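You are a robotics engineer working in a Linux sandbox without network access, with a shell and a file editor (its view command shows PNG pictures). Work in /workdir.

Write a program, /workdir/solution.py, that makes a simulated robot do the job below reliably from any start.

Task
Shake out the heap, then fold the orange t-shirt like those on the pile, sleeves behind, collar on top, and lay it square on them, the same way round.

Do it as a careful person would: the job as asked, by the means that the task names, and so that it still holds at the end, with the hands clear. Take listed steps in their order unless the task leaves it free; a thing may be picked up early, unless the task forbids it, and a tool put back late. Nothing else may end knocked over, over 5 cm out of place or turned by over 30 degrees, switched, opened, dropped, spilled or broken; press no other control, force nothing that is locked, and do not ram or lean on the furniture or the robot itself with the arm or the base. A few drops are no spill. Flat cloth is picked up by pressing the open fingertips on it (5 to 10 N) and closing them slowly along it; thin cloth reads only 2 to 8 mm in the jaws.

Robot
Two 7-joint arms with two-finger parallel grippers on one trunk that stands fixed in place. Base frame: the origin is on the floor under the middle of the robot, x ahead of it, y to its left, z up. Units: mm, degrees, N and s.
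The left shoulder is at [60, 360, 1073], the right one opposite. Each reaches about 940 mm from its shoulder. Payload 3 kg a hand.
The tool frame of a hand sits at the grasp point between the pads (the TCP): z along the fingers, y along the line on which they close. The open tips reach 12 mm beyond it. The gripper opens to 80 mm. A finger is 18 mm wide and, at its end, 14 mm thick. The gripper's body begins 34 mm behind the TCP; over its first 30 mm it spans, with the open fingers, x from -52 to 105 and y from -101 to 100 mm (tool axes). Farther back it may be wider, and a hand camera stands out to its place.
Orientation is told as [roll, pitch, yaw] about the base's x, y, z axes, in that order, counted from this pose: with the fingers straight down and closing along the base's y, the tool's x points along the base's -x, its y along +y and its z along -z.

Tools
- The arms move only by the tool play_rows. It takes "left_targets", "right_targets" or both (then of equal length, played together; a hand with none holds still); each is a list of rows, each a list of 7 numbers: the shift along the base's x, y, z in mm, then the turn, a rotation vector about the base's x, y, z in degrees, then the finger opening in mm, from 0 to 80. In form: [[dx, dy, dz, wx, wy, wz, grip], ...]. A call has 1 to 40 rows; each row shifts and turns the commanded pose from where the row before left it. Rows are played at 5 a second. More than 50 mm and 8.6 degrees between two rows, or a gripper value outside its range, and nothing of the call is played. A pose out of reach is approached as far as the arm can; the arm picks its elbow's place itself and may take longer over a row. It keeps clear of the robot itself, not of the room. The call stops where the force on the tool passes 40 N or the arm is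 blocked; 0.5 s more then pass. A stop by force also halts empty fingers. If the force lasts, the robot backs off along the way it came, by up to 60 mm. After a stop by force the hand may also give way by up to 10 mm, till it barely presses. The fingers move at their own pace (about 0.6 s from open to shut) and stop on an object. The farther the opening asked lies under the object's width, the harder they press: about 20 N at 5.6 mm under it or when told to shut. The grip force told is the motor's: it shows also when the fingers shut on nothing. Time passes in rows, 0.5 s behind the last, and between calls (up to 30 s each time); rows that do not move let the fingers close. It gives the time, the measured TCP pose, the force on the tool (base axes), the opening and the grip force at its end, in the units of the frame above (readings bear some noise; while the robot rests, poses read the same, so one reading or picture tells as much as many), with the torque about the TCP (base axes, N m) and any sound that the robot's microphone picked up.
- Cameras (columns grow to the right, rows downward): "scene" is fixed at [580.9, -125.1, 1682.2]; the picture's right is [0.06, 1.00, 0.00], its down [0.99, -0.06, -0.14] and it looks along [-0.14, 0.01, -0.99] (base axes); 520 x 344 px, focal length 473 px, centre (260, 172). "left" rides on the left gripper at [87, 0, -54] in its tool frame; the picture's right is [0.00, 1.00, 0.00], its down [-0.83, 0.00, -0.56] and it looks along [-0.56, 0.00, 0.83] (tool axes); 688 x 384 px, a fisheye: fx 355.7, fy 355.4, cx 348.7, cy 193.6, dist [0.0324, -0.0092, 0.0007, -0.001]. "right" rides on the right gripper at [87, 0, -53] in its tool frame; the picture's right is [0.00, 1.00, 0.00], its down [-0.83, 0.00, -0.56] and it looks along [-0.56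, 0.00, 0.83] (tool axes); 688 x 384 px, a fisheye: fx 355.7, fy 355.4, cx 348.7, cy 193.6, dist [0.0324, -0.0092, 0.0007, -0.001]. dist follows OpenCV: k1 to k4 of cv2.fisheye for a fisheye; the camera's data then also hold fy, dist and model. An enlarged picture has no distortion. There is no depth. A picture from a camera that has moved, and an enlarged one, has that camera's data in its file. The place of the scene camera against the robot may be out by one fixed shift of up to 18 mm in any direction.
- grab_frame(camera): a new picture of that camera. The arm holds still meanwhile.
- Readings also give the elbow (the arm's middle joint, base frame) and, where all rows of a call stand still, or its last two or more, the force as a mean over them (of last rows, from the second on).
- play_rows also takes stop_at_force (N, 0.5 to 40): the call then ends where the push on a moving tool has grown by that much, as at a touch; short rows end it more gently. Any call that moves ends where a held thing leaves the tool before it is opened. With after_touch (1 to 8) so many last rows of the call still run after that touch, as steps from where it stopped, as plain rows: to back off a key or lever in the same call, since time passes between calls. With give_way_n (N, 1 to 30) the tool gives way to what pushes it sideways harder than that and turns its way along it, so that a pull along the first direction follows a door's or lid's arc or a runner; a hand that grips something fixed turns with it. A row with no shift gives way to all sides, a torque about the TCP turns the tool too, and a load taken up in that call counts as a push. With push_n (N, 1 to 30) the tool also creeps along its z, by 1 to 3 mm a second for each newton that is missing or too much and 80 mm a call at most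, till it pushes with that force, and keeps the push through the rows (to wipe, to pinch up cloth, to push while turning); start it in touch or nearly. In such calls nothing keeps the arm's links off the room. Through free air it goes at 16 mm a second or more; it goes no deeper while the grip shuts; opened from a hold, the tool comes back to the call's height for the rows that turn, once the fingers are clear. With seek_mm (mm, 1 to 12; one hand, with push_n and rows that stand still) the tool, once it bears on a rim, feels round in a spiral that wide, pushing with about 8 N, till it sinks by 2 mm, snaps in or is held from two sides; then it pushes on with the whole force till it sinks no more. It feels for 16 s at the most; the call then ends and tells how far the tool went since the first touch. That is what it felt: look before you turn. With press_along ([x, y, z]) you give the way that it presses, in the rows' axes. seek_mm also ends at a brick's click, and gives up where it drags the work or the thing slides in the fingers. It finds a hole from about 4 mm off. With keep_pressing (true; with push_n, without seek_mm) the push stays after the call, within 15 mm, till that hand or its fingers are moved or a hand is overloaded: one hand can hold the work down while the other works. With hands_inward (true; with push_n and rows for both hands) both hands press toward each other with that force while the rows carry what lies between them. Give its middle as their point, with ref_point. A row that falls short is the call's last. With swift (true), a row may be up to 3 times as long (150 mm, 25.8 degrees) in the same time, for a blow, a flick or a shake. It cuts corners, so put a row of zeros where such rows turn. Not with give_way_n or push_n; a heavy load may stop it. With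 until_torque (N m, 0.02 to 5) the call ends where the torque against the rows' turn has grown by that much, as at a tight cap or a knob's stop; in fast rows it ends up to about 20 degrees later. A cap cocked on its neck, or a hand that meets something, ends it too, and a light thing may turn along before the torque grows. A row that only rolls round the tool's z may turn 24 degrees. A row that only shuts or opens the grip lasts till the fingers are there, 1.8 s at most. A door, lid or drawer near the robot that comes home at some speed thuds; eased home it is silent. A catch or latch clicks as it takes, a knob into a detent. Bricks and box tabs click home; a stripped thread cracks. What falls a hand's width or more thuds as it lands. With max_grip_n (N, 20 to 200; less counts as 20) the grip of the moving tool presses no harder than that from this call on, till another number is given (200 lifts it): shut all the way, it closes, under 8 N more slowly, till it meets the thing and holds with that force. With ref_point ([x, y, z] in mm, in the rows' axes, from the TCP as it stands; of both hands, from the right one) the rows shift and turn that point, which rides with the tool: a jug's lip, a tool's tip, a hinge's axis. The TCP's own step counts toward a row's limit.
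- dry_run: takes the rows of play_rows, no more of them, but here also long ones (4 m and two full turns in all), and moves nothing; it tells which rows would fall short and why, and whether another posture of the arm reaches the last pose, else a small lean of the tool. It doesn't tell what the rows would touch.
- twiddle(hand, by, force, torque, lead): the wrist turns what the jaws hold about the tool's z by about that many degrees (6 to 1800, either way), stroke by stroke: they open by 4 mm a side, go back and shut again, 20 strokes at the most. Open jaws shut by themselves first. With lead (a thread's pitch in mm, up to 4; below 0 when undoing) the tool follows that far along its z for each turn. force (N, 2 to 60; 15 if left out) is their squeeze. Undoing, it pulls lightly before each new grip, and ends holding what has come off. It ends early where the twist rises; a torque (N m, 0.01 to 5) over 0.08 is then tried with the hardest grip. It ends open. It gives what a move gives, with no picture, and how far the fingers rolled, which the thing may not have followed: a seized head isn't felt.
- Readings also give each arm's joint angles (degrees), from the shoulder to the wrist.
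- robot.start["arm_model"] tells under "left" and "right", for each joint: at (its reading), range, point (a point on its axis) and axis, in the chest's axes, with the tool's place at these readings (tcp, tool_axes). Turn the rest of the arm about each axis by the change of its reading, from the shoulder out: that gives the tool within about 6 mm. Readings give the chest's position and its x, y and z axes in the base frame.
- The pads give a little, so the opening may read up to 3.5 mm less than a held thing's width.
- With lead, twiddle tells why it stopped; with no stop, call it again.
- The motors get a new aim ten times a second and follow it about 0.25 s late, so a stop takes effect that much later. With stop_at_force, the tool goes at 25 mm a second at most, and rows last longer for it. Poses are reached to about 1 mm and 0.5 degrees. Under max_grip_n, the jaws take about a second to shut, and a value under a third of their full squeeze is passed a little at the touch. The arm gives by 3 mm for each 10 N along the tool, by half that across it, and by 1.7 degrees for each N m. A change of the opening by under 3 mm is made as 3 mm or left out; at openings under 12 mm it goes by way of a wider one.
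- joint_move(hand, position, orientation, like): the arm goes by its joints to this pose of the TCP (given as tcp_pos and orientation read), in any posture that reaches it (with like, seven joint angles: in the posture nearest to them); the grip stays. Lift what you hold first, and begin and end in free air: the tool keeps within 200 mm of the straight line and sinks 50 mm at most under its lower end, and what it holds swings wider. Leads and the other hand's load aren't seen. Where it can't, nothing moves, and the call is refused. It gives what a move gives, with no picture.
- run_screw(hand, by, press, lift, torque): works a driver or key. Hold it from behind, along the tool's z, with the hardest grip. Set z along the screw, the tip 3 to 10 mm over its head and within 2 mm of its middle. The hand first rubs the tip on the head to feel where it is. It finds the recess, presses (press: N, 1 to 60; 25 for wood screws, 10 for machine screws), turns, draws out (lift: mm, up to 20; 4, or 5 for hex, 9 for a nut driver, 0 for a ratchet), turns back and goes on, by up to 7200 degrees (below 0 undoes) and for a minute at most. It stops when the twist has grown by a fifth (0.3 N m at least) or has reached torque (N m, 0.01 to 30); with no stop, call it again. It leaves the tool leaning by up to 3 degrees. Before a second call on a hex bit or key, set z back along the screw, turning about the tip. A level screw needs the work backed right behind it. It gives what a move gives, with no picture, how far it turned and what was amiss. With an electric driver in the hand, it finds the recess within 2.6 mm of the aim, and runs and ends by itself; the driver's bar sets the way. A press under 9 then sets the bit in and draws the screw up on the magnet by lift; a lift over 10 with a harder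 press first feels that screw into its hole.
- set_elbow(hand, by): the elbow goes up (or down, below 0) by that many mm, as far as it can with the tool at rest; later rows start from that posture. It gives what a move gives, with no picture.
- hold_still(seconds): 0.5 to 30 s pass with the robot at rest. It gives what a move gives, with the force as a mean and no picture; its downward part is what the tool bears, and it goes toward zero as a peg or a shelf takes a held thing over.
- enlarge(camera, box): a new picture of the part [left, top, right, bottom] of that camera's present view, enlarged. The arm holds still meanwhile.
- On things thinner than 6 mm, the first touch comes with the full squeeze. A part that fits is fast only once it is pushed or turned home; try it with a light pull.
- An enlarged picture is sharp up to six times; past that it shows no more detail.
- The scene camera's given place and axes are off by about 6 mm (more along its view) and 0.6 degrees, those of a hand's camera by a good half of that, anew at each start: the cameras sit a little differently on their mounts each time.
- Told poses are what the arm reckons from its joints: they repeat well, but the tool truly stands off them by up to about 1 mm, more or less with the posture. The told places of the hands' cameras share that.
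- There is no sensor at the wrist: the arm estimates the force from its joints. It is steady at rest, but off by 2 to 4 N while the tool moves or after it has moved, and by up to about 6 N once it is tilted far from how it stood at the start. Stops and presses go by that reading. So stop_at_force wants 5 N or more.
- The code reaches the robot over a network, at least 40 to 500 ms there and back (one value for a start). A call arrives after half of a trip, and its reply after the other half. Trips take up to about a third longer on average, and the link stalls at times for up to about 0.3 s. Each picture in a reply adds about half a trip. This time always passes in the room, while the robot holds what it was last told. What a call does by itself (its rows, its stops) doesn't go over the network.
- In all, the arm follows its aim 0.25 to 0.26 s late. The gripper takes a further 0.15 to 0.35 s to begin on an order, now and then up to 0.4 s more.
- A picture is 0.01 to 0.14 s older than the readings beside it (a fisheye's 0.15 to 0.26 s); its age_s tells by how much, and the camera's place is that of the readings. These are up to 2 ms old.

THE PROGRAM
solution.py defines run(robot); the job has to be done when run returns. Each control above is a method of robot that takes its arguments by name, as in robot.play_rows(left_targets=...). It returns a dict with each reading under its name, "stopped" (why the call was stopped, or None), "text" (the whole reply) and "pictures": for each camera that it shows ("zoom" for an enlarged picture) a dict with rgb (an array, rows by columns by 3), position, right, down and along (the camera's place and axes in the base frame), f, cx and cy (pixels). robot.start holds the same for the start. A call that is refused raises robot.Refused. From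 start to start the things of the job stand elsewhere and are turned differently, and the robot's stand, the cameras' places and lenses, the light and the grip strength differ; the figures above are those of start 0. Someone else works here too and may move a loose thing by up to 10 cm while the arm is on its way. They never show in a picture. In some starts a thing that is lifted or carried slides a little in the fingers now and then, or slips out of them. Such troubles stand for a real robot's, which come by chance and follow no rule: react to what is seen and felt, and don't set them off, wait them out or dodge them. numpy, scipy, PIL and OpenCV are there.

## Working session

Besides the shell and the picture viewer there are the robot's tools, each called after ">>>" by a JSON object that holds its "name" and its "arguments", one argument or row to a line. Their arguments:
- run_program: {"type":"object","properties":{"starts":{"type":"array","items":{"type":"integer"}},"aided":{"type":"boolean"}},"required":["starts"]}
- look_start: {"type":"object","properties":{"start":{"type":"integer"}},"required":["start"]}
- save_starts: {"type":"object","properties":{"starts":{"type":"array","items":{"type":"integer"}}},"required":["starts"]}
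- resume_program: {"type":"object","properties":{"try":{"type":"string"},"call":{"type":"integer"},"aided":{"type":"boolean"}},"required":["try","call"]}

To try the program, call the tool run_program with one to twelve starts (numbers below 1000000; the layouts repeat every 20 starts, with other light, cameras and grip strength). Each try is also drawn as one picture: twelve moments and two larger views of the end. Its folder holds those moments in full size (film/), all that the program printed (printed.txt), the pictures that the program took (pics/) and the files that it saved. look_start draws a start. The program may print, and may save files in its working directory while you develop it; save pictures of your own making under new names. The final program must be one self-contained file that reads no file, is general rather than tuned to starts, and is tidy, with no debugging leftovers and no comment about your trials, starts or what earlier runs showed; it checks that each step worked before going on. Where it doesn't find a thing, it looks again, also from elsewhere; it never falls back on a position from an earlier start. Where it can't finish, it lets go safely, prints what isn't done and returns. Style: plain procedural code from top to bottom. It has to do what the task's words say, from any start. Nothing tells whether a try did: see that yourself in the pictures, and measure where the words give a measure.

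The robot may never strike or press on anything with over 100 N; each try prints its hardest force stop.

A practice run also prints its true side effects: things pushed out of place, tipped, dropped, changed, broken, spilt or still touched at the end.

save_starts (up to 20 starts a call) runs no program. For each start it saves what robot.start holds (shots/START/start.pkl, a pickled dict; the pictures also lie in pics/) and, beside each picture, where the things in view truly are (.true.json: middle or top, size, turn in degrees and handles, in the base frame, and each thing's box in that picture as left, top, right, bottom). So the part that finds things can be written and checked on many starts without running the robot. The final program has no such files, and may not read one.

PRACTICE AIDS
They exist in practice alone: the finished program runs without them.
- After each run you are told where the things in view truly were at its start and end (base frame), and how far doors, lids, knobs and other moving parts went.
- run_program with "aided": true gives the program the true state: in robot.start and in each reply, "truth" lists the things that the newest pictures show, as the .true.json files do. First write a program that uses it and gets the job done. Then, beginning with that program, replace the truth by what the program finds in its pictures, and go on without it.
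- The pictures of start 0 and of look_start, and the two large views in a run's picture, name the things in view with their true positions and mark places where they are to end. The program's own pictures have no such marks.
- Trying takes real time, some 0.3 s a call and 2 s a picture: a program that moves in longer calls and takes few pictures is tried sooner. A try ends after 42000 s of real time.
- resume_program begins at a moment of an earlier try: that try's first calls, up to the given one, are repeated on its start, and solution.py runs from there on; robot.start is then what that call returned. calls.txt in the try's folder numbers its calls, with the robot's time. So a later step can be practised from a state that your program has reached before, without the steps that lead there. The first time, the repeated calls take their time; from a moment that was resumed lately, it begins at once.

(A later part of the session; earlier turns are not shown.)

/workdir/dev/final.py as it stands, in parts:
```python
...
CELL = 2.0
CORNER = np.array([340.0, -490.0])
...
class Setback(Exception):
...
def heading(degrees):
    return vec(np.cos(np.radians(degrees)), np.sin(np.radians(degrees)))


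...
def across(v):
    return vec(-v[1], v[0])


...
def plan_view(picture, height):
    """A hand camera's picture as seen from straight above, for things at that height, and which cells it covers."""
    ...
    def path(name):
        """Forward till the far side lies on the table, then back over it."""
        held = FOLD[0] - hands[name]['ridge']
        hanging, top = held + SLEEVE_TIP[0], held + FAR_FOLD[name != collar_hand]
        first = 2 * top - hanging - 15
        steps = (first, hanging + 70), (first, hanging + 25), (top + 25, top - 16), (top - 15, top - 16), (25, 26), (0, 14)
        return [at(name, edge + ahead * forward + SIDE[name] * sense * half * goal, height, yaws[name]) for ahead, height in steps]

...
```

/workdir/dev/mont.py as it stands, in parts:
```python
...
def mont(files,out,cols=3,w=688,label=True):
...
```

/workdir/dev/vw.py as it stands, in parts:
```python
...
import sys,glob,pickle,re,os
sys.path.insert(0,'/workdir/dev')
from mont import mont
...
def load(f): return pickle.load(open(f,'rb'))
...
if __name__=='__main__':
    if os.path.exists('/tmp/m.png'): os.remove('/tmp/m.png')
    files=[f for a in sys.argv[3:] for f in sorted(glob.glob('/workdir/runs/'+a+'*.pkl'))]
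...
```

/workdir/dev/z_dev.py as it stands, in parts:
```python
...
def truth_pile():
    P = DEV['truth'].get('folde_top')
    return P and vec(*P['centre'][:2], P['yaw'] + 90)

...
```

```bash
cd /workdir; cat > dev/vq.py <<'E'
import sys,glob; sys.path.insert(0,'/workdir/dev')
from vw import *
T=[]
for f in sorted(glob.glob('/workdir/runs/%s_start*/*_%s.pkl'%(sys.argv[1],sys.argv[2]))):
    p,t=load(f); P=t['folde_top']; c=np.array(P['centre'][:2]); 
    im=plan_view(p,796)[0].astype(np.uint8)[...,::-1].copy()
    w=heading(P['yaw']+90)
    cv2.polylines(im,[np.int32(((np.array([c+a*106*w+b*88*across(w) for a,b in((1,1),(1,-1),(-1,-1),(-1,1))])-CORNER)/CELL)[:,::-1]*16)],True,(255,255,255),1,cv2.LINE_AA,shift=4)
    i,j=((c-CORNER)/CELL); M=cv2.getRotationMatrix2D((float(j),float(i)),180-(P['yaw']+90),1.7); M[:,2]+=np.array([130-j,130-i])
    im=cv2.warpAffine(im,M,(260,260)); cv2.putText(im,f.split('start')[1][:5],(3,14),0,0.5,(0,0,0),1); T.append(im)
mont(T,'/tmp/m.png',7,260)
E
python3 dev/vq.py 018 patted; python3 dev/fl.py 018 | sed -E 's/\{p[^}]*\}/{p}/g; s/ wr [0-9.]+//g; s/ top [0-9]+//g; s/ on\[[^ ]*//g; s/#([0-9]+)\(0\.([0-9]+)\)/#\1:\2/g; s/fill //g; s/boat //g' | cut -c1-2200
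```

```text
== 60 f-1.5 f-1.8 m4.3 HEAP:21 r #3:69 m0.05 SIDE:71 #4:82 m0.07 d0.85 d2.5 SIDES:102 #5:54 {s 424 185 0.974 [59,7] nk -3 ds 1.4} f39.5 P[l,6.8][r,7.7] {p} {p} OFF:235 P[l,8.6] m5.8 HEAP:292 r r #21:63 m0.07 SIDE:385 #22:74 m0.14 d1.9 d2.6 d1.9 SIDE:415 #23:87 m0.03 d2.1 d0.76 SIDES:445 #24:52 {s 425 180 0.973 [60,-9] nk -7 ds 1.7} f39.1 P[l,7.9][r,8.1] {p} {p} OFF:582 P[l,9.7] m4.7 HEAP:638 r r r #41:67 m0.10 SIDE:749 #42:84 m0.04 d0.64 d2.4 SIDES:787 #43:52 {s 424 179 0.973 [62,11] nk 1 ds 1.8} f40.2 P[l,7.9][r,6.8] {p} {p} {p}
== 61 f-1.8 f-1.6 m4.2 HEAP:19 r r #4:59 m0.06 HEAP:91 r r r SETBACK the r m1.0 HEAP:188 r r r #12:60 m0.07 SIDE:302 #13:80 m0.05 d0.74 d2.0 SIDE:336 #14:78 m0.03 d0.69 d1.5 SIDES:374 #15:56 {s 429 206 0.961 [58,-26] nk -14 ds 3.7} RELAY:406 SIDE:406 #16:70 m0.04 d0.94 d1.8 SIDES:434 #17:57 {s 432 207 0.947 [58,-22] nk -13 ds 3.1} RELAY:483 SIDE:483 #18:71 m0.03 d0.98 d1.9 SIDES:508 #19:57 {s 435 208 0.948 [57,-20] nk -11 ds 3.7} RELAY:550 SIDE:550 #20:71 m0.03 d1.1 d1.9 d1.1 SIDE:576 #21:84 m0.03 d1.9 d0.81 SIDES:609 #22:54 {s 433 201 0.934 [58,-5] nk 13 ds 4.1} RELAY:640 SIDE:640 #23:72 m0.03 d1.2 d1.7 d1.2 SIDE:668 #24:86 m0.03 d2.1 d1.0 SIDES:696 #25:52 {s 432 193 0.933 [57,-6] nk 13 ds 3.9} RELAY:724 SIDE:724 #26:71 m0.03 d0.89 d1.4 SIDES:754 #27:55 {s 434 198 0.949 [59,-9] nk -9 ds 2.9} f41.3 P[l,6.5][r,6.1] {p} {p}
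== 62 f-2.1 f-1.6 m4.1 HEAP:20 r #3:68 m0.07 SIDE:73 #4:84 m0.05 d0.70 d2.3 SIDES:101 #5:52 {s 426 187 0.944 [59,1] nk -12 ds 1.2} f40.9 P[l,7.6][r,8.3] {p} {p} OFF:231 P[l,8.7] m4.5 HEAP:286 r r r SETBACK the r m1.4 HEAP:376 r r #25:46 m0.65 HEAP:458 r #27:61 m0.05 SIDE:504 #28:73 m0.15 d1.7 d2.5 d1.7 SIDE:532 #29:90 m0.02 d1.9 d0.70 SIDES:559 #30:52 {s 426 182 0.967 [61,-0] nk 7 ds 1.9} f41.3 P[l,7.6][r,7.1] {p} {p} {p}
== 63 f-0.900 f-1.4 m4.1 HEAP:20 r #3:66 m0.05 SIDE:72 STOP press_and_close<pinch<lay_flat #4:85 m0.05 d0.62 d2.4 SIDES:110 #5:53 {s 427 187 0.962 [62,12] nk -4 ds 1.4} f40.8 P[l,7.0][r,7.6] {p} {p} OFF:231 STOP press_and_close<pinch<clear_pile P[l,11.6] m4.5 HEAP:284 r r #21:62 m0.07 SIDE:357 #22:81 m0.07 d2.3 d0.75 SIDES:383 #23:53 {s 425 186 0.971 [62,-2] nk -2 ds 1.4} f40.3 P[l,7.0][r,7.3] {p} {p} OFF:508 STOP press_and_close<pinch<clear_pile P[l,10.8] m5.5 HEAP:562 STOP press_and_close<pinch<shake_out r r r SETBACK the r m1.0 HEAP:660 r r r SETBACK the r m1.4 HEAP:762 r r r SETBACK the r m1.3 HEAP:856 r STOP press_and_close<pinch<shake_out r r SETBACK its
== 65 f-1.5 f-1.8 m3.9 HEAP:19 r #3:63 m0.07 SIDE:65 #4:69 m0.17 d2.9 d1.7 d1.7 SIDE:93 #5:74 m0.09 d0.89 d1.5 SIDES:118 #6:54 {s 424 192 0.953 [51,10] nk 2 ds 2.8} RELAY:144 SIDE:144 #7:75 m0.09 d2.2 d2.2 d2.2 SIDE:172 #8:74 m0.06 d0.59 d2.2 SIDES:213 #9:54 {s 422 196 0.927 [50,-12] nk 0 ds 2.7} f40.3 P[l,4.8][r,3.1] P[l,7.7][r,4.8] P[r,7.0] {p} {p} OFF:345 P[l,8.4] m1.0 HEAP:395 r r #25:72 m0.04 HEAP:463 r #27:39 m0.92 HEAP:514 r #29:42 m0.66 HEAP:593 r r r #33:68 m0.11 SIDE:700 #34:83 m0.04 d1.3 d0.70 SIDES:743 #35:51 {s 419 182 0.943 [52,-6] nk -8 ds 3.2} RELAY:770 SIDE:770 #36:77 m0.02 d0.58 d1.7 SIDES:794 #37:53 {s 422 191 0.941 [59,-4] nk -14 ds 1.4} f39.9 P[l,2.9][r,7.2] P[l,6.7] {p} {p}
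== 67 f-1.4 f-2.2 m3.8 HEAP:19 r r #4:39 m0.77 HEAP:98 r r r #8:58 m0.10 SIDE:205 STOP press_and_close<pinch<lay_flat #9:36 m0.82 HEAP:240 r r r #13:67 m0.06 SIDE:330 #14:85 m0.03 d0.67 d1.6 SIDES:357 #15:54 {s 425 192 0.964 [59,-12] nk -4 ds 2.1} f37.2 P[l,5.7][r,6.6] P[l,7.3] {p} {p} {p}
== 69 f-1.2 f-1.4 m4.4 HEAP:20 r #3:58 m0.11 SIDE:65 STOP press_and_close<pinch<lay_flat #4:84 m0.07 d0.96 d1.4 SIDES:102 #5:54 {s 422 192 0.959 [63,-3] nk -7 ds 1.7} f39.5 P[l,6.8][r,6.1] {p} {p} OFF:236 STOP press_and_close<pinch<clear_pile P[l,8.4] m5.6 HEAP:292 r r r #22:32 m0.91 HEAP:406 r r #25:37 m0.84 HEAP:486 r #27:61 m0.10 SIDE:567 STOP press_and_close<pinch<lay_flat #28:84 m0.04 d1.2 d0.72 SIDES:599 #29:52 {s 424 185 0.951 [62,-2] nk -2 ds 1.6} f39.8 P[l,6.8][r,6.8] {p} {p}
== 71 f-1.0 f-1.5 m3.8 HEAP:21 r r r #5:36 m0.93 HEAP:140 r r #8:64 m0.04 SIDE:212 STOP press_and_close<pinch<lay_flat #9:83 m0.06 d0.81 d1.3 SIDES:252 #10:49 {s 425 176 0.958 [60,14] nk 0 ds 1.7} f39.6 P[l,6.4][r,4.4] P[r,7.3] {p} {p} OFF:398 P[l,12.6] m3.9 HEAP:452 r r #26:30 m0.92 HEAP:531 r r #29:64 m0.07 SIDE:614 #30:55 m0.16 d5.5 d5.2 d5.2 SIDE:645 #31:54 m0.13 d2.2 d2.7 HEAP:686 r #33:74 m0.07 SIDE:747 #34:84 m0.04 d2.2 d0.78 SIDES:784 SETBACK its
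== 72 f-1.2 f-1.5 m4.2 HEAP:20 r #3:68 m0.04 SIDE:61 #4:84 m0.05 d0.58 d1.5 SIDES:86 #5:51 {s 427 181 0.952 [61,8] nk -1 ds 1.2} f40.7 P[l,7.9][r,8.1] {p} {p} OFF:200 P[l,9.6] m4.5 HEAP:253 r r r #22:57 m0.18 SIDE:345 #23:84 m0.06 d0.73 d2.5 SIDES:371 #24:50 {s 424 176 0.967 [60,12] nk 4 ds 1.7} f40.3 P[l,8.1][r,7.0] {p} {p} OFF:488 P[l,11.2] m4.4 HEAP:536 r r r #41:51 m0.19 HEAP:630 r #43:60 m0.05 HEAP:679 r r #46:57 m0.05 SIDE:756 #47:90 m0.04 d0.70 d2.3 SIDES:781 #48:50 {s 427 176 0.963 [60,15] nk 2 ds 1.4} f39.7 P[l,7.2][r,7.5] {p} {p} {p}
== 74 f-1.8 f-1.7 m1.0 HEAP:21 r r #4:35 m0.93 HEAP:97 r #6:60 m0.06 SIDE:145 #7:82 m0.04 d0.54 d1.7 SIDES:177 #8:56 {s 424 201 0.960 [66,-17] nk -6 ds 1.8} RELAY:209 SIDE:209 #9:74 m0.17 d1.7 SIDE:239 #10:80 m0.04 d0.83 d1.8 SIDE:271 #11:76 m0.07 d0.85 d1.7 SIDES:305 #12:54 {s 424 205 0.895 [65,-47] nk -13 ds 2} RELAY:336 SIDE:336 #13:71 m0.08 d0.90 d2.0 SIDES:377 #14:55 {s 426 200 0.944 [59,-32] nk -13 ds 1.8} RELAY:409 SIDE:409 #15:70 m0.10 d0.87 d1.7 SIDES:439 #16:56 {s 426 200 0.953 [58,-30] nk -11 ds 2} RELAY:471 SIDE:471 #17:86 m0.05 d0.73 d1.2 SIDES:499 #18:55 {s 431 196 0.948 [57,-14] nk -17 ds 2.4} RELAY:542 SIDE:542 #19:76 m0.17 d1.5 SIDE:574 #20:79 m0.02 d0.83 d1.8 SIDE:610 #21:76 m0.05 d0.96 d1.7 SIDES:647 #22:55 {s 425 197 0.958 [61,-26] nk -17 ds 2.8} RELAY:682 SIDE:682 #23:74 m0.21 d1.7 SIDE:713 #24:79 m0.03 d0.98 d2.2 SIDE:753 #25:76 m0.05 d0.89 d1.8 SIDES:793 #26:57 {s 422 207 0.960 [64,-31] nk -12 ds 2.3} RELAY:832 SIDE:832 SETBACK its
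== 77 f-1.6 f-2.1 m4.6 HEAP:20 r r #4:64 m0.06 SIDE:96 #5:77 m0.09 d0.87 d1.9 SIDES:138 #6:48 {s 430 172 0.946 [58,-6] nk -8 ds 3.7} RELAY:167 SIDE:167 #7:70 m0.05 d1.1 d1.7 d1.1 SIDE:194 #8:87 m0.02 d2.3 d0.70 SIDES:240 #9:52 {s 429 185 0.938 [61,-13] nk -8 ds 1.1} f39.9 P[l,5.9][r,6.7] {p} {p} OFF:366 P[l,11.5] m4.0 HEAP:417 r r #25:70 m0.04 SIDE:492 #26:85 m0.03 d0.61 d2.5 SIDES:529 #27:53 {s 426 203 0.899 [63,5] nk -12 ds 1.2} RELAY:563 SIDE:563 #28:77 m0.02 d1.6 d0.68 SIDES:592 #29:56 {s 431 199 0.957 [60,22] nk 17 ds 1.3} RELAY:632 SIDE:632 #30:78 m0.02 d2.0 d0.57 SIDES:659 #31:50 {s 432 179 0.950 [58,9] nk 4 ds 1.8} f39.8 P[l,3.0][r,5.5] P[l,7.0][r,6.7] {p} {p} SETBACK the
== 78 f-2.0 f-1.6 m4.6 HEAP:19 r r r #5:46 m0.31 HEAP:115 r #7:63 m0.05 SIDE:167 #8:79 m0.07 d2.3 d0.74 SIDES:204 #9:53 {s 426 186 0.964 [63,-6] nk -3 ds 1.5} f40.2 P[l,6.0][r,6.8] {p} {p} OFF:319 P[l,12.3] m3.9 HEAP:368 r r r #26:32 m0.86 HEAP:464 r r #29:39 m0.70 HEAP:541 r #31:65 m0.04 SIDE:583 STOP shake<lay_flat<work_on SETBACK a m1.0 HEAP:614 r r r #36:61 m0.05 SIDE:728 #37:71 m0.14 d2.0 d1.2 d1.2 SIDE:756 #38:87 m0.04 d0.72 d2.4 SIDES:782 #39:52 {s 434 184 0.959 [59,14] nk 8 ds 1.9} f41.7 P[l,5.5][r,7.5] P[l,7.4] {p} {p}
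```

View /tmp/m.png

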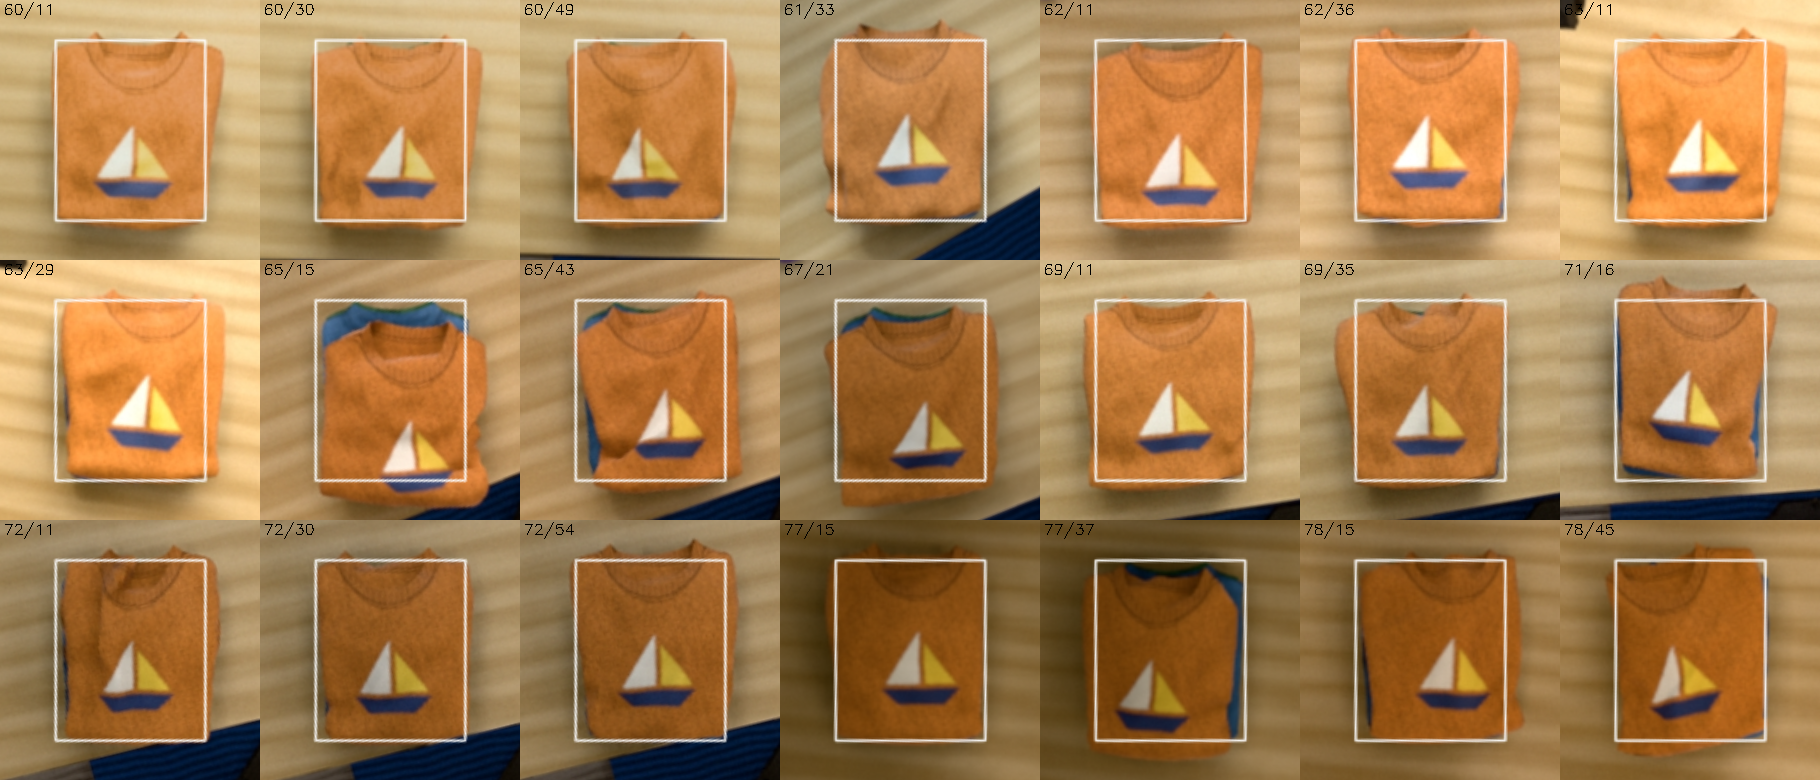

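```bash
cd /workdir; cat dev/vw.py | head -40; grep -h "STOP" runs/018_start*/log.txt | cut -c13-150 | sed -E 's/\[.*//' | sort | uniq -c; set -f; python3 dev/vw.py 7 270 '018_start74/0[6-9]_s*' '018_start74/1*_s*' '018_start61/1[2-9]_s*'
```

```text
"""Viewing helpers: from vw import *"""
import sys,glob,pickle,re,os
sys.path.insert(0,'/workdir/dev')
from mont import mont
class Setback(Exception): pass
exec(open('/workdir/dev/a_head.py').read()); exec(open('/workdir/dev/b_see.py').read())
def show(p,mask,lie=None,txt='',pts=(),z=744,box=(20,290,60,400)):
    im=plan_view(p,z)[0].astype(np.uint8)[...,::-1].copy()
    if mask is not None: cv2.drawContours(im,cv2.findContours(mask.astype(np.uint8),cv2.RETR_LIST,cv2.CHAIN_APPROX_NONE)[0],-1,(0,255,0),1)
    if lie is not None:
        n=heading(lie[3])
        for pc in (cut(OUTLINE,n,lie[4]),cut(OUTLINE,-n,-lie[4])):
            if len(pc)>2: cv2.polylines(im,[np.int32(((on_table(lie,pc)-CORNER)/CELL)[:,::-1]*16)],True,(255,0,0),1,cv2.LINE_AA,shift=4)
    for k,q in enumerate(pts): cv2.circle(im,tuple(np.int32((np.array(q[:2])-CORNER)/CELL)[::-1].tolist()),2,(255,255,255) if k<2 else (0,0,0),-1)
    im=im[box[0]:box[1],box[2]:box[3]][::-1,::-1].copy(); cv2.putText(im,txt,(3,14),0,0.45,(0,0,0),1)
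    return im
def load(f): return pickle.load(open(f,'rb'))
def tile(f,box=(20,290,60,400),outline=False):
    p,T=load(f)[:2]; txt=re.sub(r'.*runs/\d+_start','',f)[:-4]
    if re.search('_(left|right|scene|zoom).pkl',f):
        im=p['rgb'][...,::-1].copy(); cv2.putText(im,txt,(3,20),0,0.7,(255,255,255),2); return im
    try: m=orange_patch(p,746)[0] if outline else None
    except Exception: m=None
    return show(p,m,None,txt,pts=T.get('small',{}).get('own_corners',[]) or [],z=746,box=box)
if __name__=='__main__':
    if os.path.exists('/tmp/m.png'): os.remove('/tmp/m.png')
    files=[f for a in sys.argv[3:] for f in sorted(glob.glob('/workdir/runs/'+a+'*.pkl'))]
    box=tuple(map(int,os.environ.get('BOX','20,290,60,400').split(',')))
    mont([tile(f,box) for f in files],'/tmp/m.png',int(sys.argv[1]),int(sys.argv[2]))
      1    STOP press_and_close<pinch<shake_out a move was stopped: stopped in row 6 (right hand): the held thing left the tool; the commanded pos
      1    STOP shake<lay_flat<work_on a move was stopped: stopped in row 5 (left hand): the held thing left the tool; the commanded pose is now t
      1   STOP press_and_close<pinch<clear_pile a move was stopped: stopped in row 6 (left hand): the held thing left the tool; the commanded pose
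      1   STOP press_and_close<pinch<clear_pile a move was stopped: stopped in row 7 (left hand): the held thing left the tool; the commanded pose
      1   STOP press_and_close<pinch<clear_pile a move was stopped: stopped in row 8 (left hand): the held thing left the tool; the commanded pose
      1   STOP press_and_close<pinch<lay_flat a move was stopped: stopped in row 4 (right hand): the force on the tool passed its limit at 40 N (t
      1   STOP press_and_close<pinch<lay_flat a move was stopped: stopped in row 5 (left hand): the force on the tool passed its limit at 40 N (th
      1   STOP press_and_close<pinch<lay_flat a move was stopped: stopped in row 7 (left hand): the force on the tool passed its limit at 40 N (th
      1   STOP press_and_close<pinch<lay_flat a move was stopped: stopped in row 8 (right hand): the force on the tool passed its limit at 47 N (t
      1   STOP press_and_close<pinch<lay_flat a move was stopped: stopped in row 9 (left hand): the force on the tool passed its limit at 46 N (th
      1   STOP press_and_close<pinch<shake_out a move was stopped: stopped in row 6 (right hand): the held thing left the tool; the commanded pose
```

View /tmp/m.png

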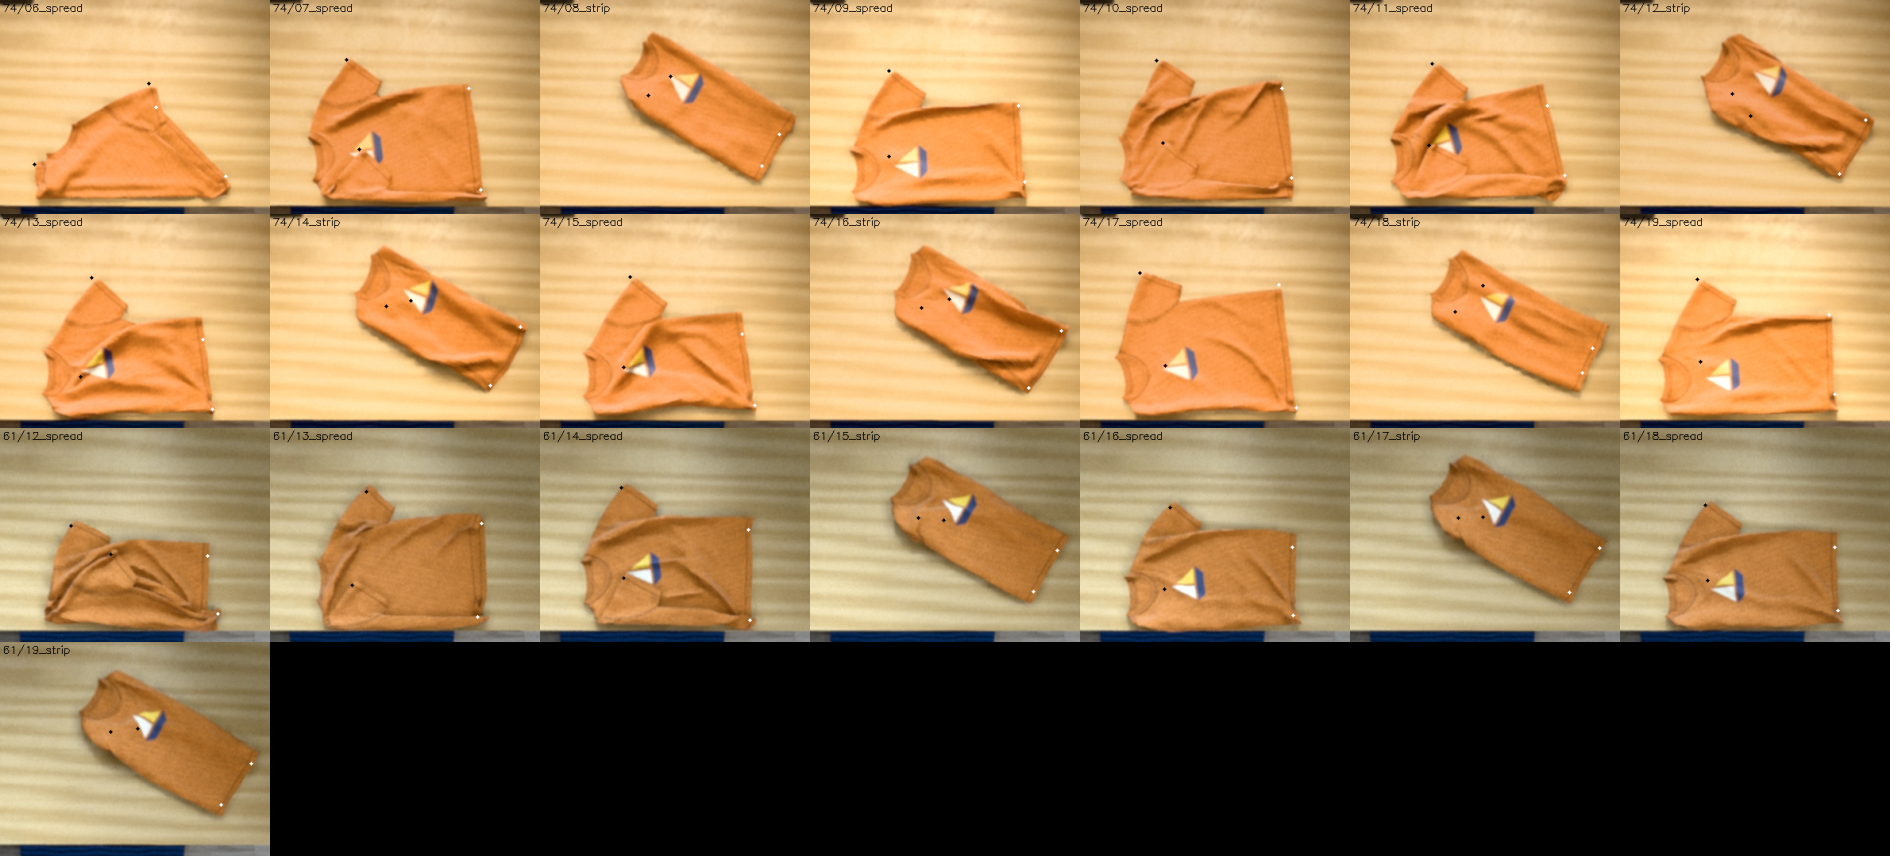

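```bash
cd /workdir; set -f; BOX=10,280,10,380 python3 dev/vw.py 8 240 '018_start63/3[6-9]_' '018_start63/4[0-9]_' '018_start69/1[89]_' '018_start69/2[0-7]_' '018_start78/2[2-9]_' '018_start71/0[1-8]_' '018_start65/2[4-9]_' '018_start65/3[0-3]_'
```

```text
(no output)
```

View /tmp/m.png

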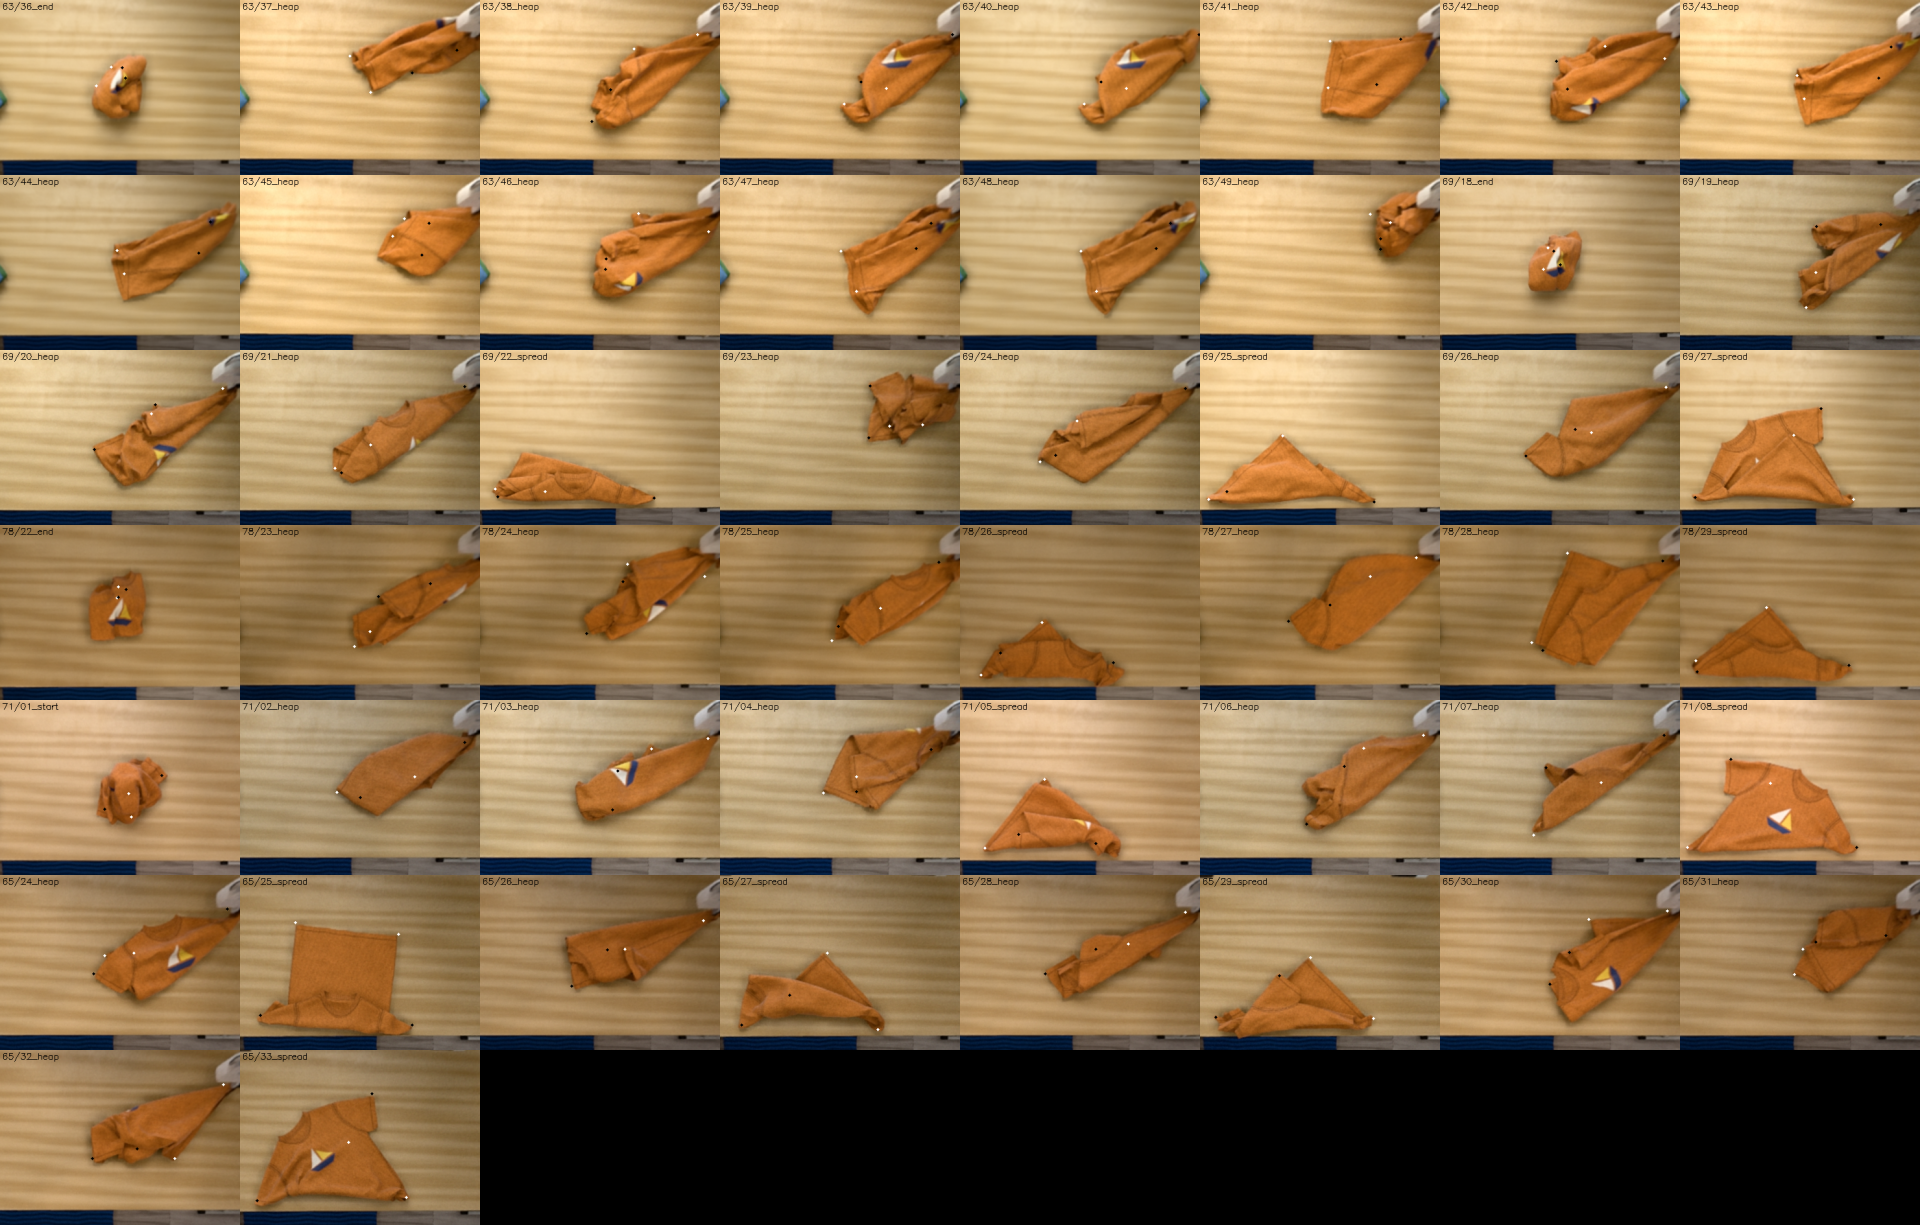

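```bash
cd /workdir; grep -h " pat<\| glide<pat" runs/018_start*/log.txt | sed -E 's/.* F (\[[^]]*\]).*/\1/' | tr -d '[]' | awk -F, '{if($3>4||$3<-4) printf "%s ",$3}'; echo; grep -E "PINCH|STAGE|SETB" runs/018_start63/log.txt | awk '$2>500' | cut -c1-70 | tr '\n' ';' | cut -c1-1500; for d in runs/018_start*; do tail -n 2 $d/log.txt | head -n1 | awk '{printf "%.0f/%.0f=%.1f ", $1,$2,$1/$2}'; done; ls runs/018_start63/*.pkl | tail -n 8; set -f; BOX=30,260,10,330 python3 dev/vw.py 4 480 '018_start63/3[2678]_' '018_start63/4[1256]_' '018_start63/5[0-3]_'
```

```text
7690 508.3 STAGE off;8192 526.9 PINCH off 0.0 70.0 10 [l,10.8];8571 542.1 STAGE back;8638 562.1 STAGE heap;9043 577.8 PINCH heap 22.0 44.0 7 [r,7.3];9551 604.9 PINCH heap 22.0 44.0 7 [r,3.5];10160 634.5 PINCH heap 22.0 44.0 7 [r,7.8];10583 652.7 SETBACK the shirt does not hang out to its full length;10605 660.8 STAGE heap;10906 676.0 PINCH heap 22.0 44.0 7 [r,3.5];11296 704.3 PINCH heap 22.0 44.0 7 [r,2.4];11699 733.1 PINCH heap 22.0 44.0 7 [r,4.3];12062 751.9 SETBACK the shirt does not hang out to its full length;12087 762.2 STAGE heap;12218 770.4 PINCH heap 22.0 44.0 7 [r,3.5];12830 808.2 PINCH heap 22.0 44.0 7 [r,3.2];13144 833.4 PINCH heap 22.0 44.0 7 [r,5.1];13373 849.3 SETBACK the shirt does not hang out to its full length;13389 856.0 STAGE heap;13525 867.7 PINCH heap 22.0 44.0 7 [r,4.3];13924 893.3 PINCH heap 22.0 44.0 7 [r,7.3];14361 918.2 PINCH heap 22.0 44.0 7 [r,4.3];14638 936.9 PINCH heap 22.0 44.0 7 [l,6.5];14883 950.1 SETBACK its sides could not be folded neatly;14892 955.3 STAGE back;
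12663/946=13.4 14279/912=15.7 10566/710=14.9 14892/955=15.6 14458/945=15.3 8894/518=17.2 11694/763=15.3 13878/822=16.9 14132/925=15.3 13896/866=16.1 12633/816=15.5 14323/933=15.4 runs/018_start63/44_heap.pkl
runs/018_start63/45_heap.pkl
runs/018_start63/46_heap.pkl
runs/018_start63/47_heap.pkl
runs/018_start63/48_heap.pkl
runs/018_start63/49_heap.pkl
runs/018_start63/50_heap.pkl
runs/018_start63/51_heap.pkl
```

View /tmp/m.png

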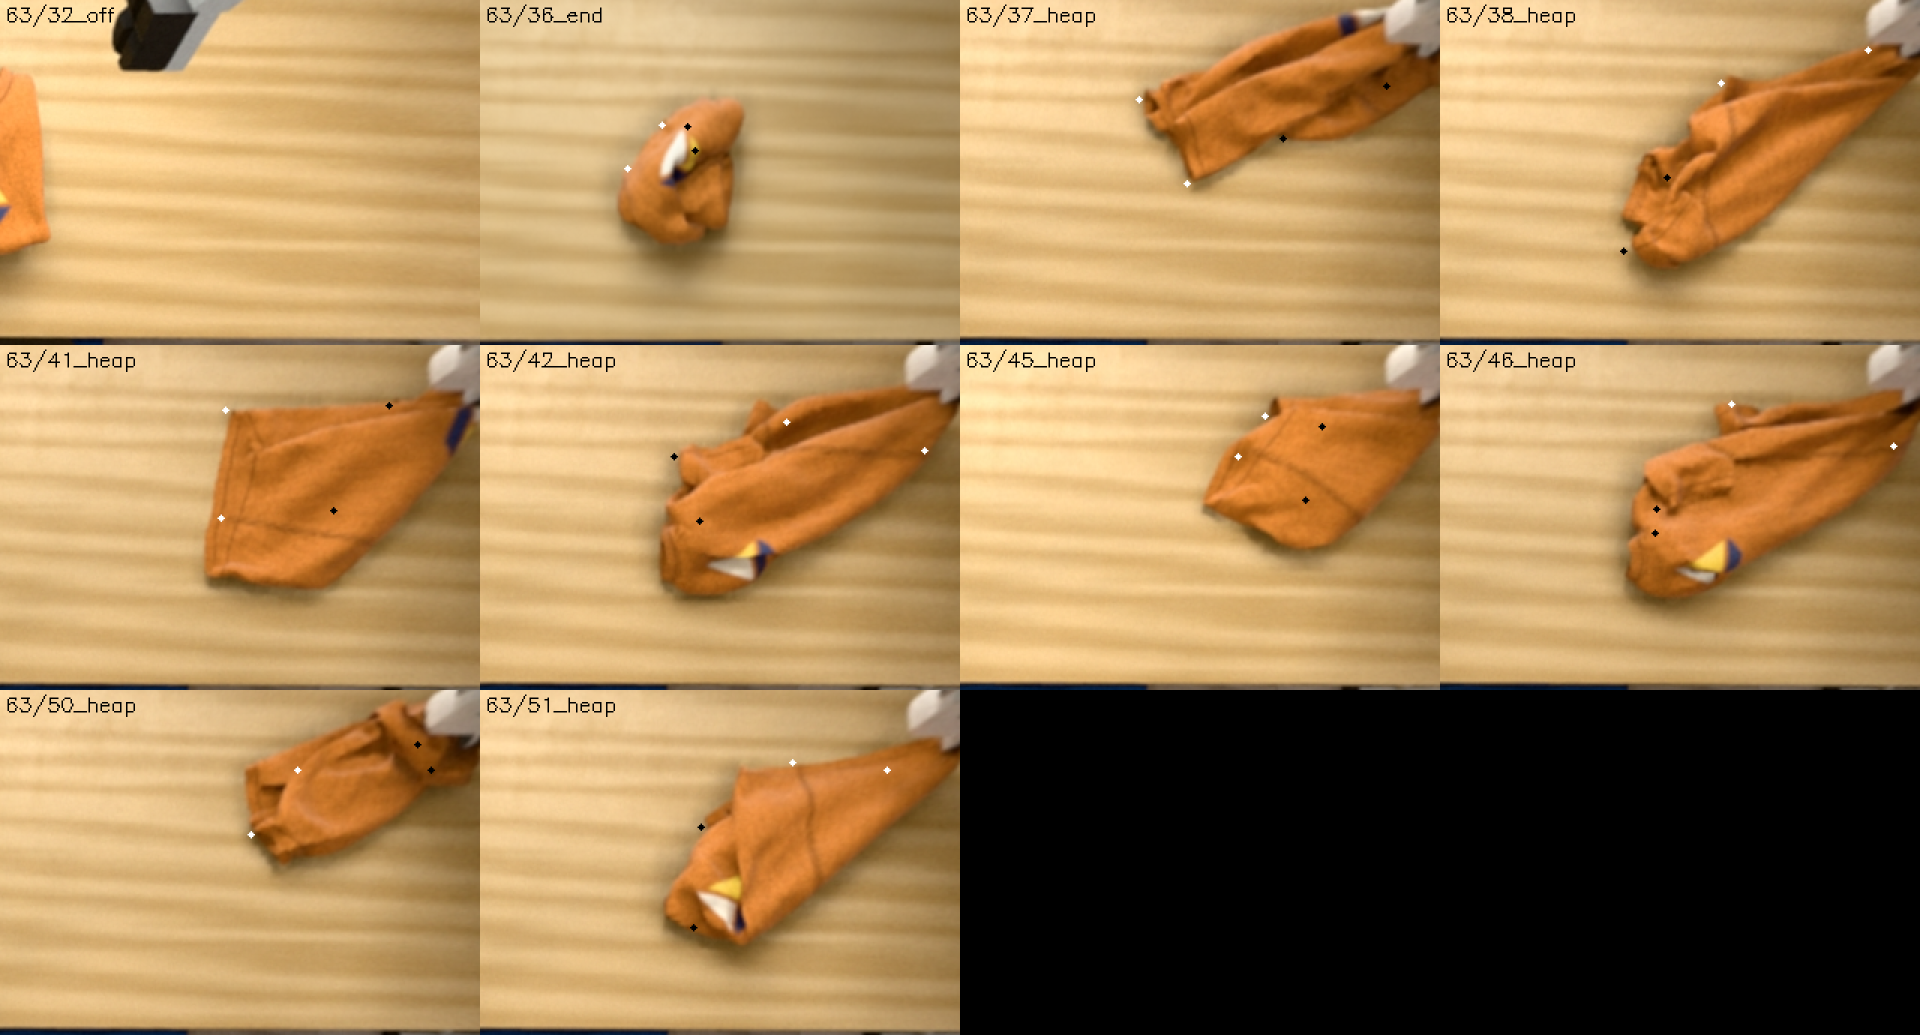

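```bash
cd /workdir; grep -h "glide<pat" runs/018_start6[0259]/log.txt | sed -E 's/.*L \[([^]]*)\].* F \[([^]]*)\].*/\1 \2/' | awk '{split($1,a,","); split($2,b,","); printf "%s:%s ", a[3], b[3]}' | cut -c1-1200; echo; grep -h -A6 "PINCH off" runs/018_start60/log.txt | cut -c1-150 | head -8; grep -E "home" runs/018_start*/log.txt | grep -v glide | cut -c15-120 | awk '!/None/' | tail -n 22
```

```text
930:-3 835:0 811:0 854:-3 835:-1 811:-1 854:-1 835:0 812:0 854:-2 930:-2 929:-1 834:-1 811:2 854:-2 836:-2 810:0 853:0 834:0 811:0 854:-2 930:-3 931:-1 835:0 812:2 855:-1 836:0 811:2 855:-2 836:0 811:1 854:0 931:-1 931:0 835:2 812:2 855:0 836:2 812:2 855:-1 838:0 812:2 854:-1 931:-2 931:0 836:2 812:2 856:-2 837:2 812:1 856:0 836:0 812:2 856:-1 932:-1 930:1 836:1 812:2 855:4 836:1 813:4 855:2 835:2 812:2 855:1 931:0 930:2 835:2 811:2 856:0 835:3 812:1 854:2 835:1 812:1 854:0 931:1 930:-1 834:0 811:1 856:-1 834:0 811:1 855:-1 835:-2 812:0 855:0 930:0 931:-1 835:0 812:0 856:0 835:1 811:0 855:-1 835:0 812:1 854:-1 931:-2 

3053 253.2 PINCH off 0.0 70.0 10 [l,8.6]
3293 259.3     glide<carry_to_middle<clear_pile L [631,-90.8,842] miss 2 gap 8.6 F [0,-1,0] J [9,57,41,79,-40,59,8]
3342 261.5     glide<let_go<clear_pile L [631,-90.3,966] miss 1 gap 39.6 F [0,0,-1] J [6,48,46,77,-34,70,5]
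3347 264.1     glide<stand_by<view_from_above L [680,443,1080] miss 3 gap 79.6 F [0,1,0] J [-42,16,39,100,-11,68,0] R [524,-68.2,1299] miss 2 gap 79.6
3352 265.5 pic 15 off [[699,-102,745],[700,-124,773],[669,-76.0,781],[677,-108,779]] [725,-98.0,745] 0.190 821
3358 268.6     glide<stand_by<view_near L [593,296,1158] miss 0 gap 79.6 F [2,-1,-2] J [-30,22,44,81,-8,112,16] R [680,-440,1080] miss 0 gap 79.6 F [0
3362 270.1 pic 16 off [[699,-102,745],[700,-124,773],[669,-76.0,781],[677,-108,779]] [725,-98.0,745] 0.190 821
--
60/log.txt:3403 287.7 home [589,460,24.4] [580,458,26.6] [584,461,26.0]
60/log.txt:8729 634.0 home [589,460,24.4] [573,455,26.6] [578,459,26.0]
60/log.txt:12653 942.5 home [589,460,24.4] [573,457,30.2] [576,458,26.0]
61/log.txt:14279 912.3 home [594,466,-27.6] [606,471,-25.6] [598,468,-27.0]
62/log.txt:3691 283.0 home [646,442,-1.2] [639,441,0.000] [644,443,0.0]
62/log.txt:10560 707.5 home [646,442,-1.2] [642,440,-0.000] [640,443,0.0]
63/log.txt:3915 280.1 home [631,381,33.7] [616,369,35.9] [617,377,36.0]
63/log.txt:8620 557.6 home [631,381,33.7] [613,367,35.5] [614,376,35.0]
63/log.txt:14892 955.3 home [631,381,33.7] [613,367,35.5] [614,376,35.0]
65/log.txt:5809 392.3 home [623,472,-18.1] [611,473,-16.1] [616,477,-17.0]
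65/log.txt:14458 945.4 home [623,472,-18.1] [605,466,-8.6] [616,478,-17.0]
67/log.txt:8887 515.8 home [631,455,-20.0] [608,458,-11.4] [631,457,-18.0]
69/log.txt:3869 288.7 home [588,417,-7.1] [589,423,-5.2] [594,421,-6.0]
69/log.txt:11694 763.1 home [588,417,-7.1] [585,427,-1.3] [590,421,-6.0]
71/log.txt:7281 448.1 home [566,385,-1.2] [565,390,0.000] [562,387,0.0]
71/log.txt:13878 821.9 home [566,385,-1.2] [565,390,0.000] [562,387,0.0]
72/log.txt:3377 250.2 home [569,463,-11.8] [567,459,-10.8] [571,464,-11.0]
72/log.txt:8142 533.5 home [569,463,-11.8] [563,460,-10.6] [566,466,-11.0]
72/log.txt:14123 922.3 home [569,463,-11.8] [567,457,-6.0] [561,466,-11.0]
77/log.txt:6116 413.2 home [600,434,26.6] [587,431,28.6] [591,431,28.0]
78/log.txt:5363 364.0 home [623,387,11.8] [618,383,14.0] [619,388,13.0]
78/log.txt:14323 932.6 home [623,387,11.8] [607,389,17.9] [610,387,13.0]
```

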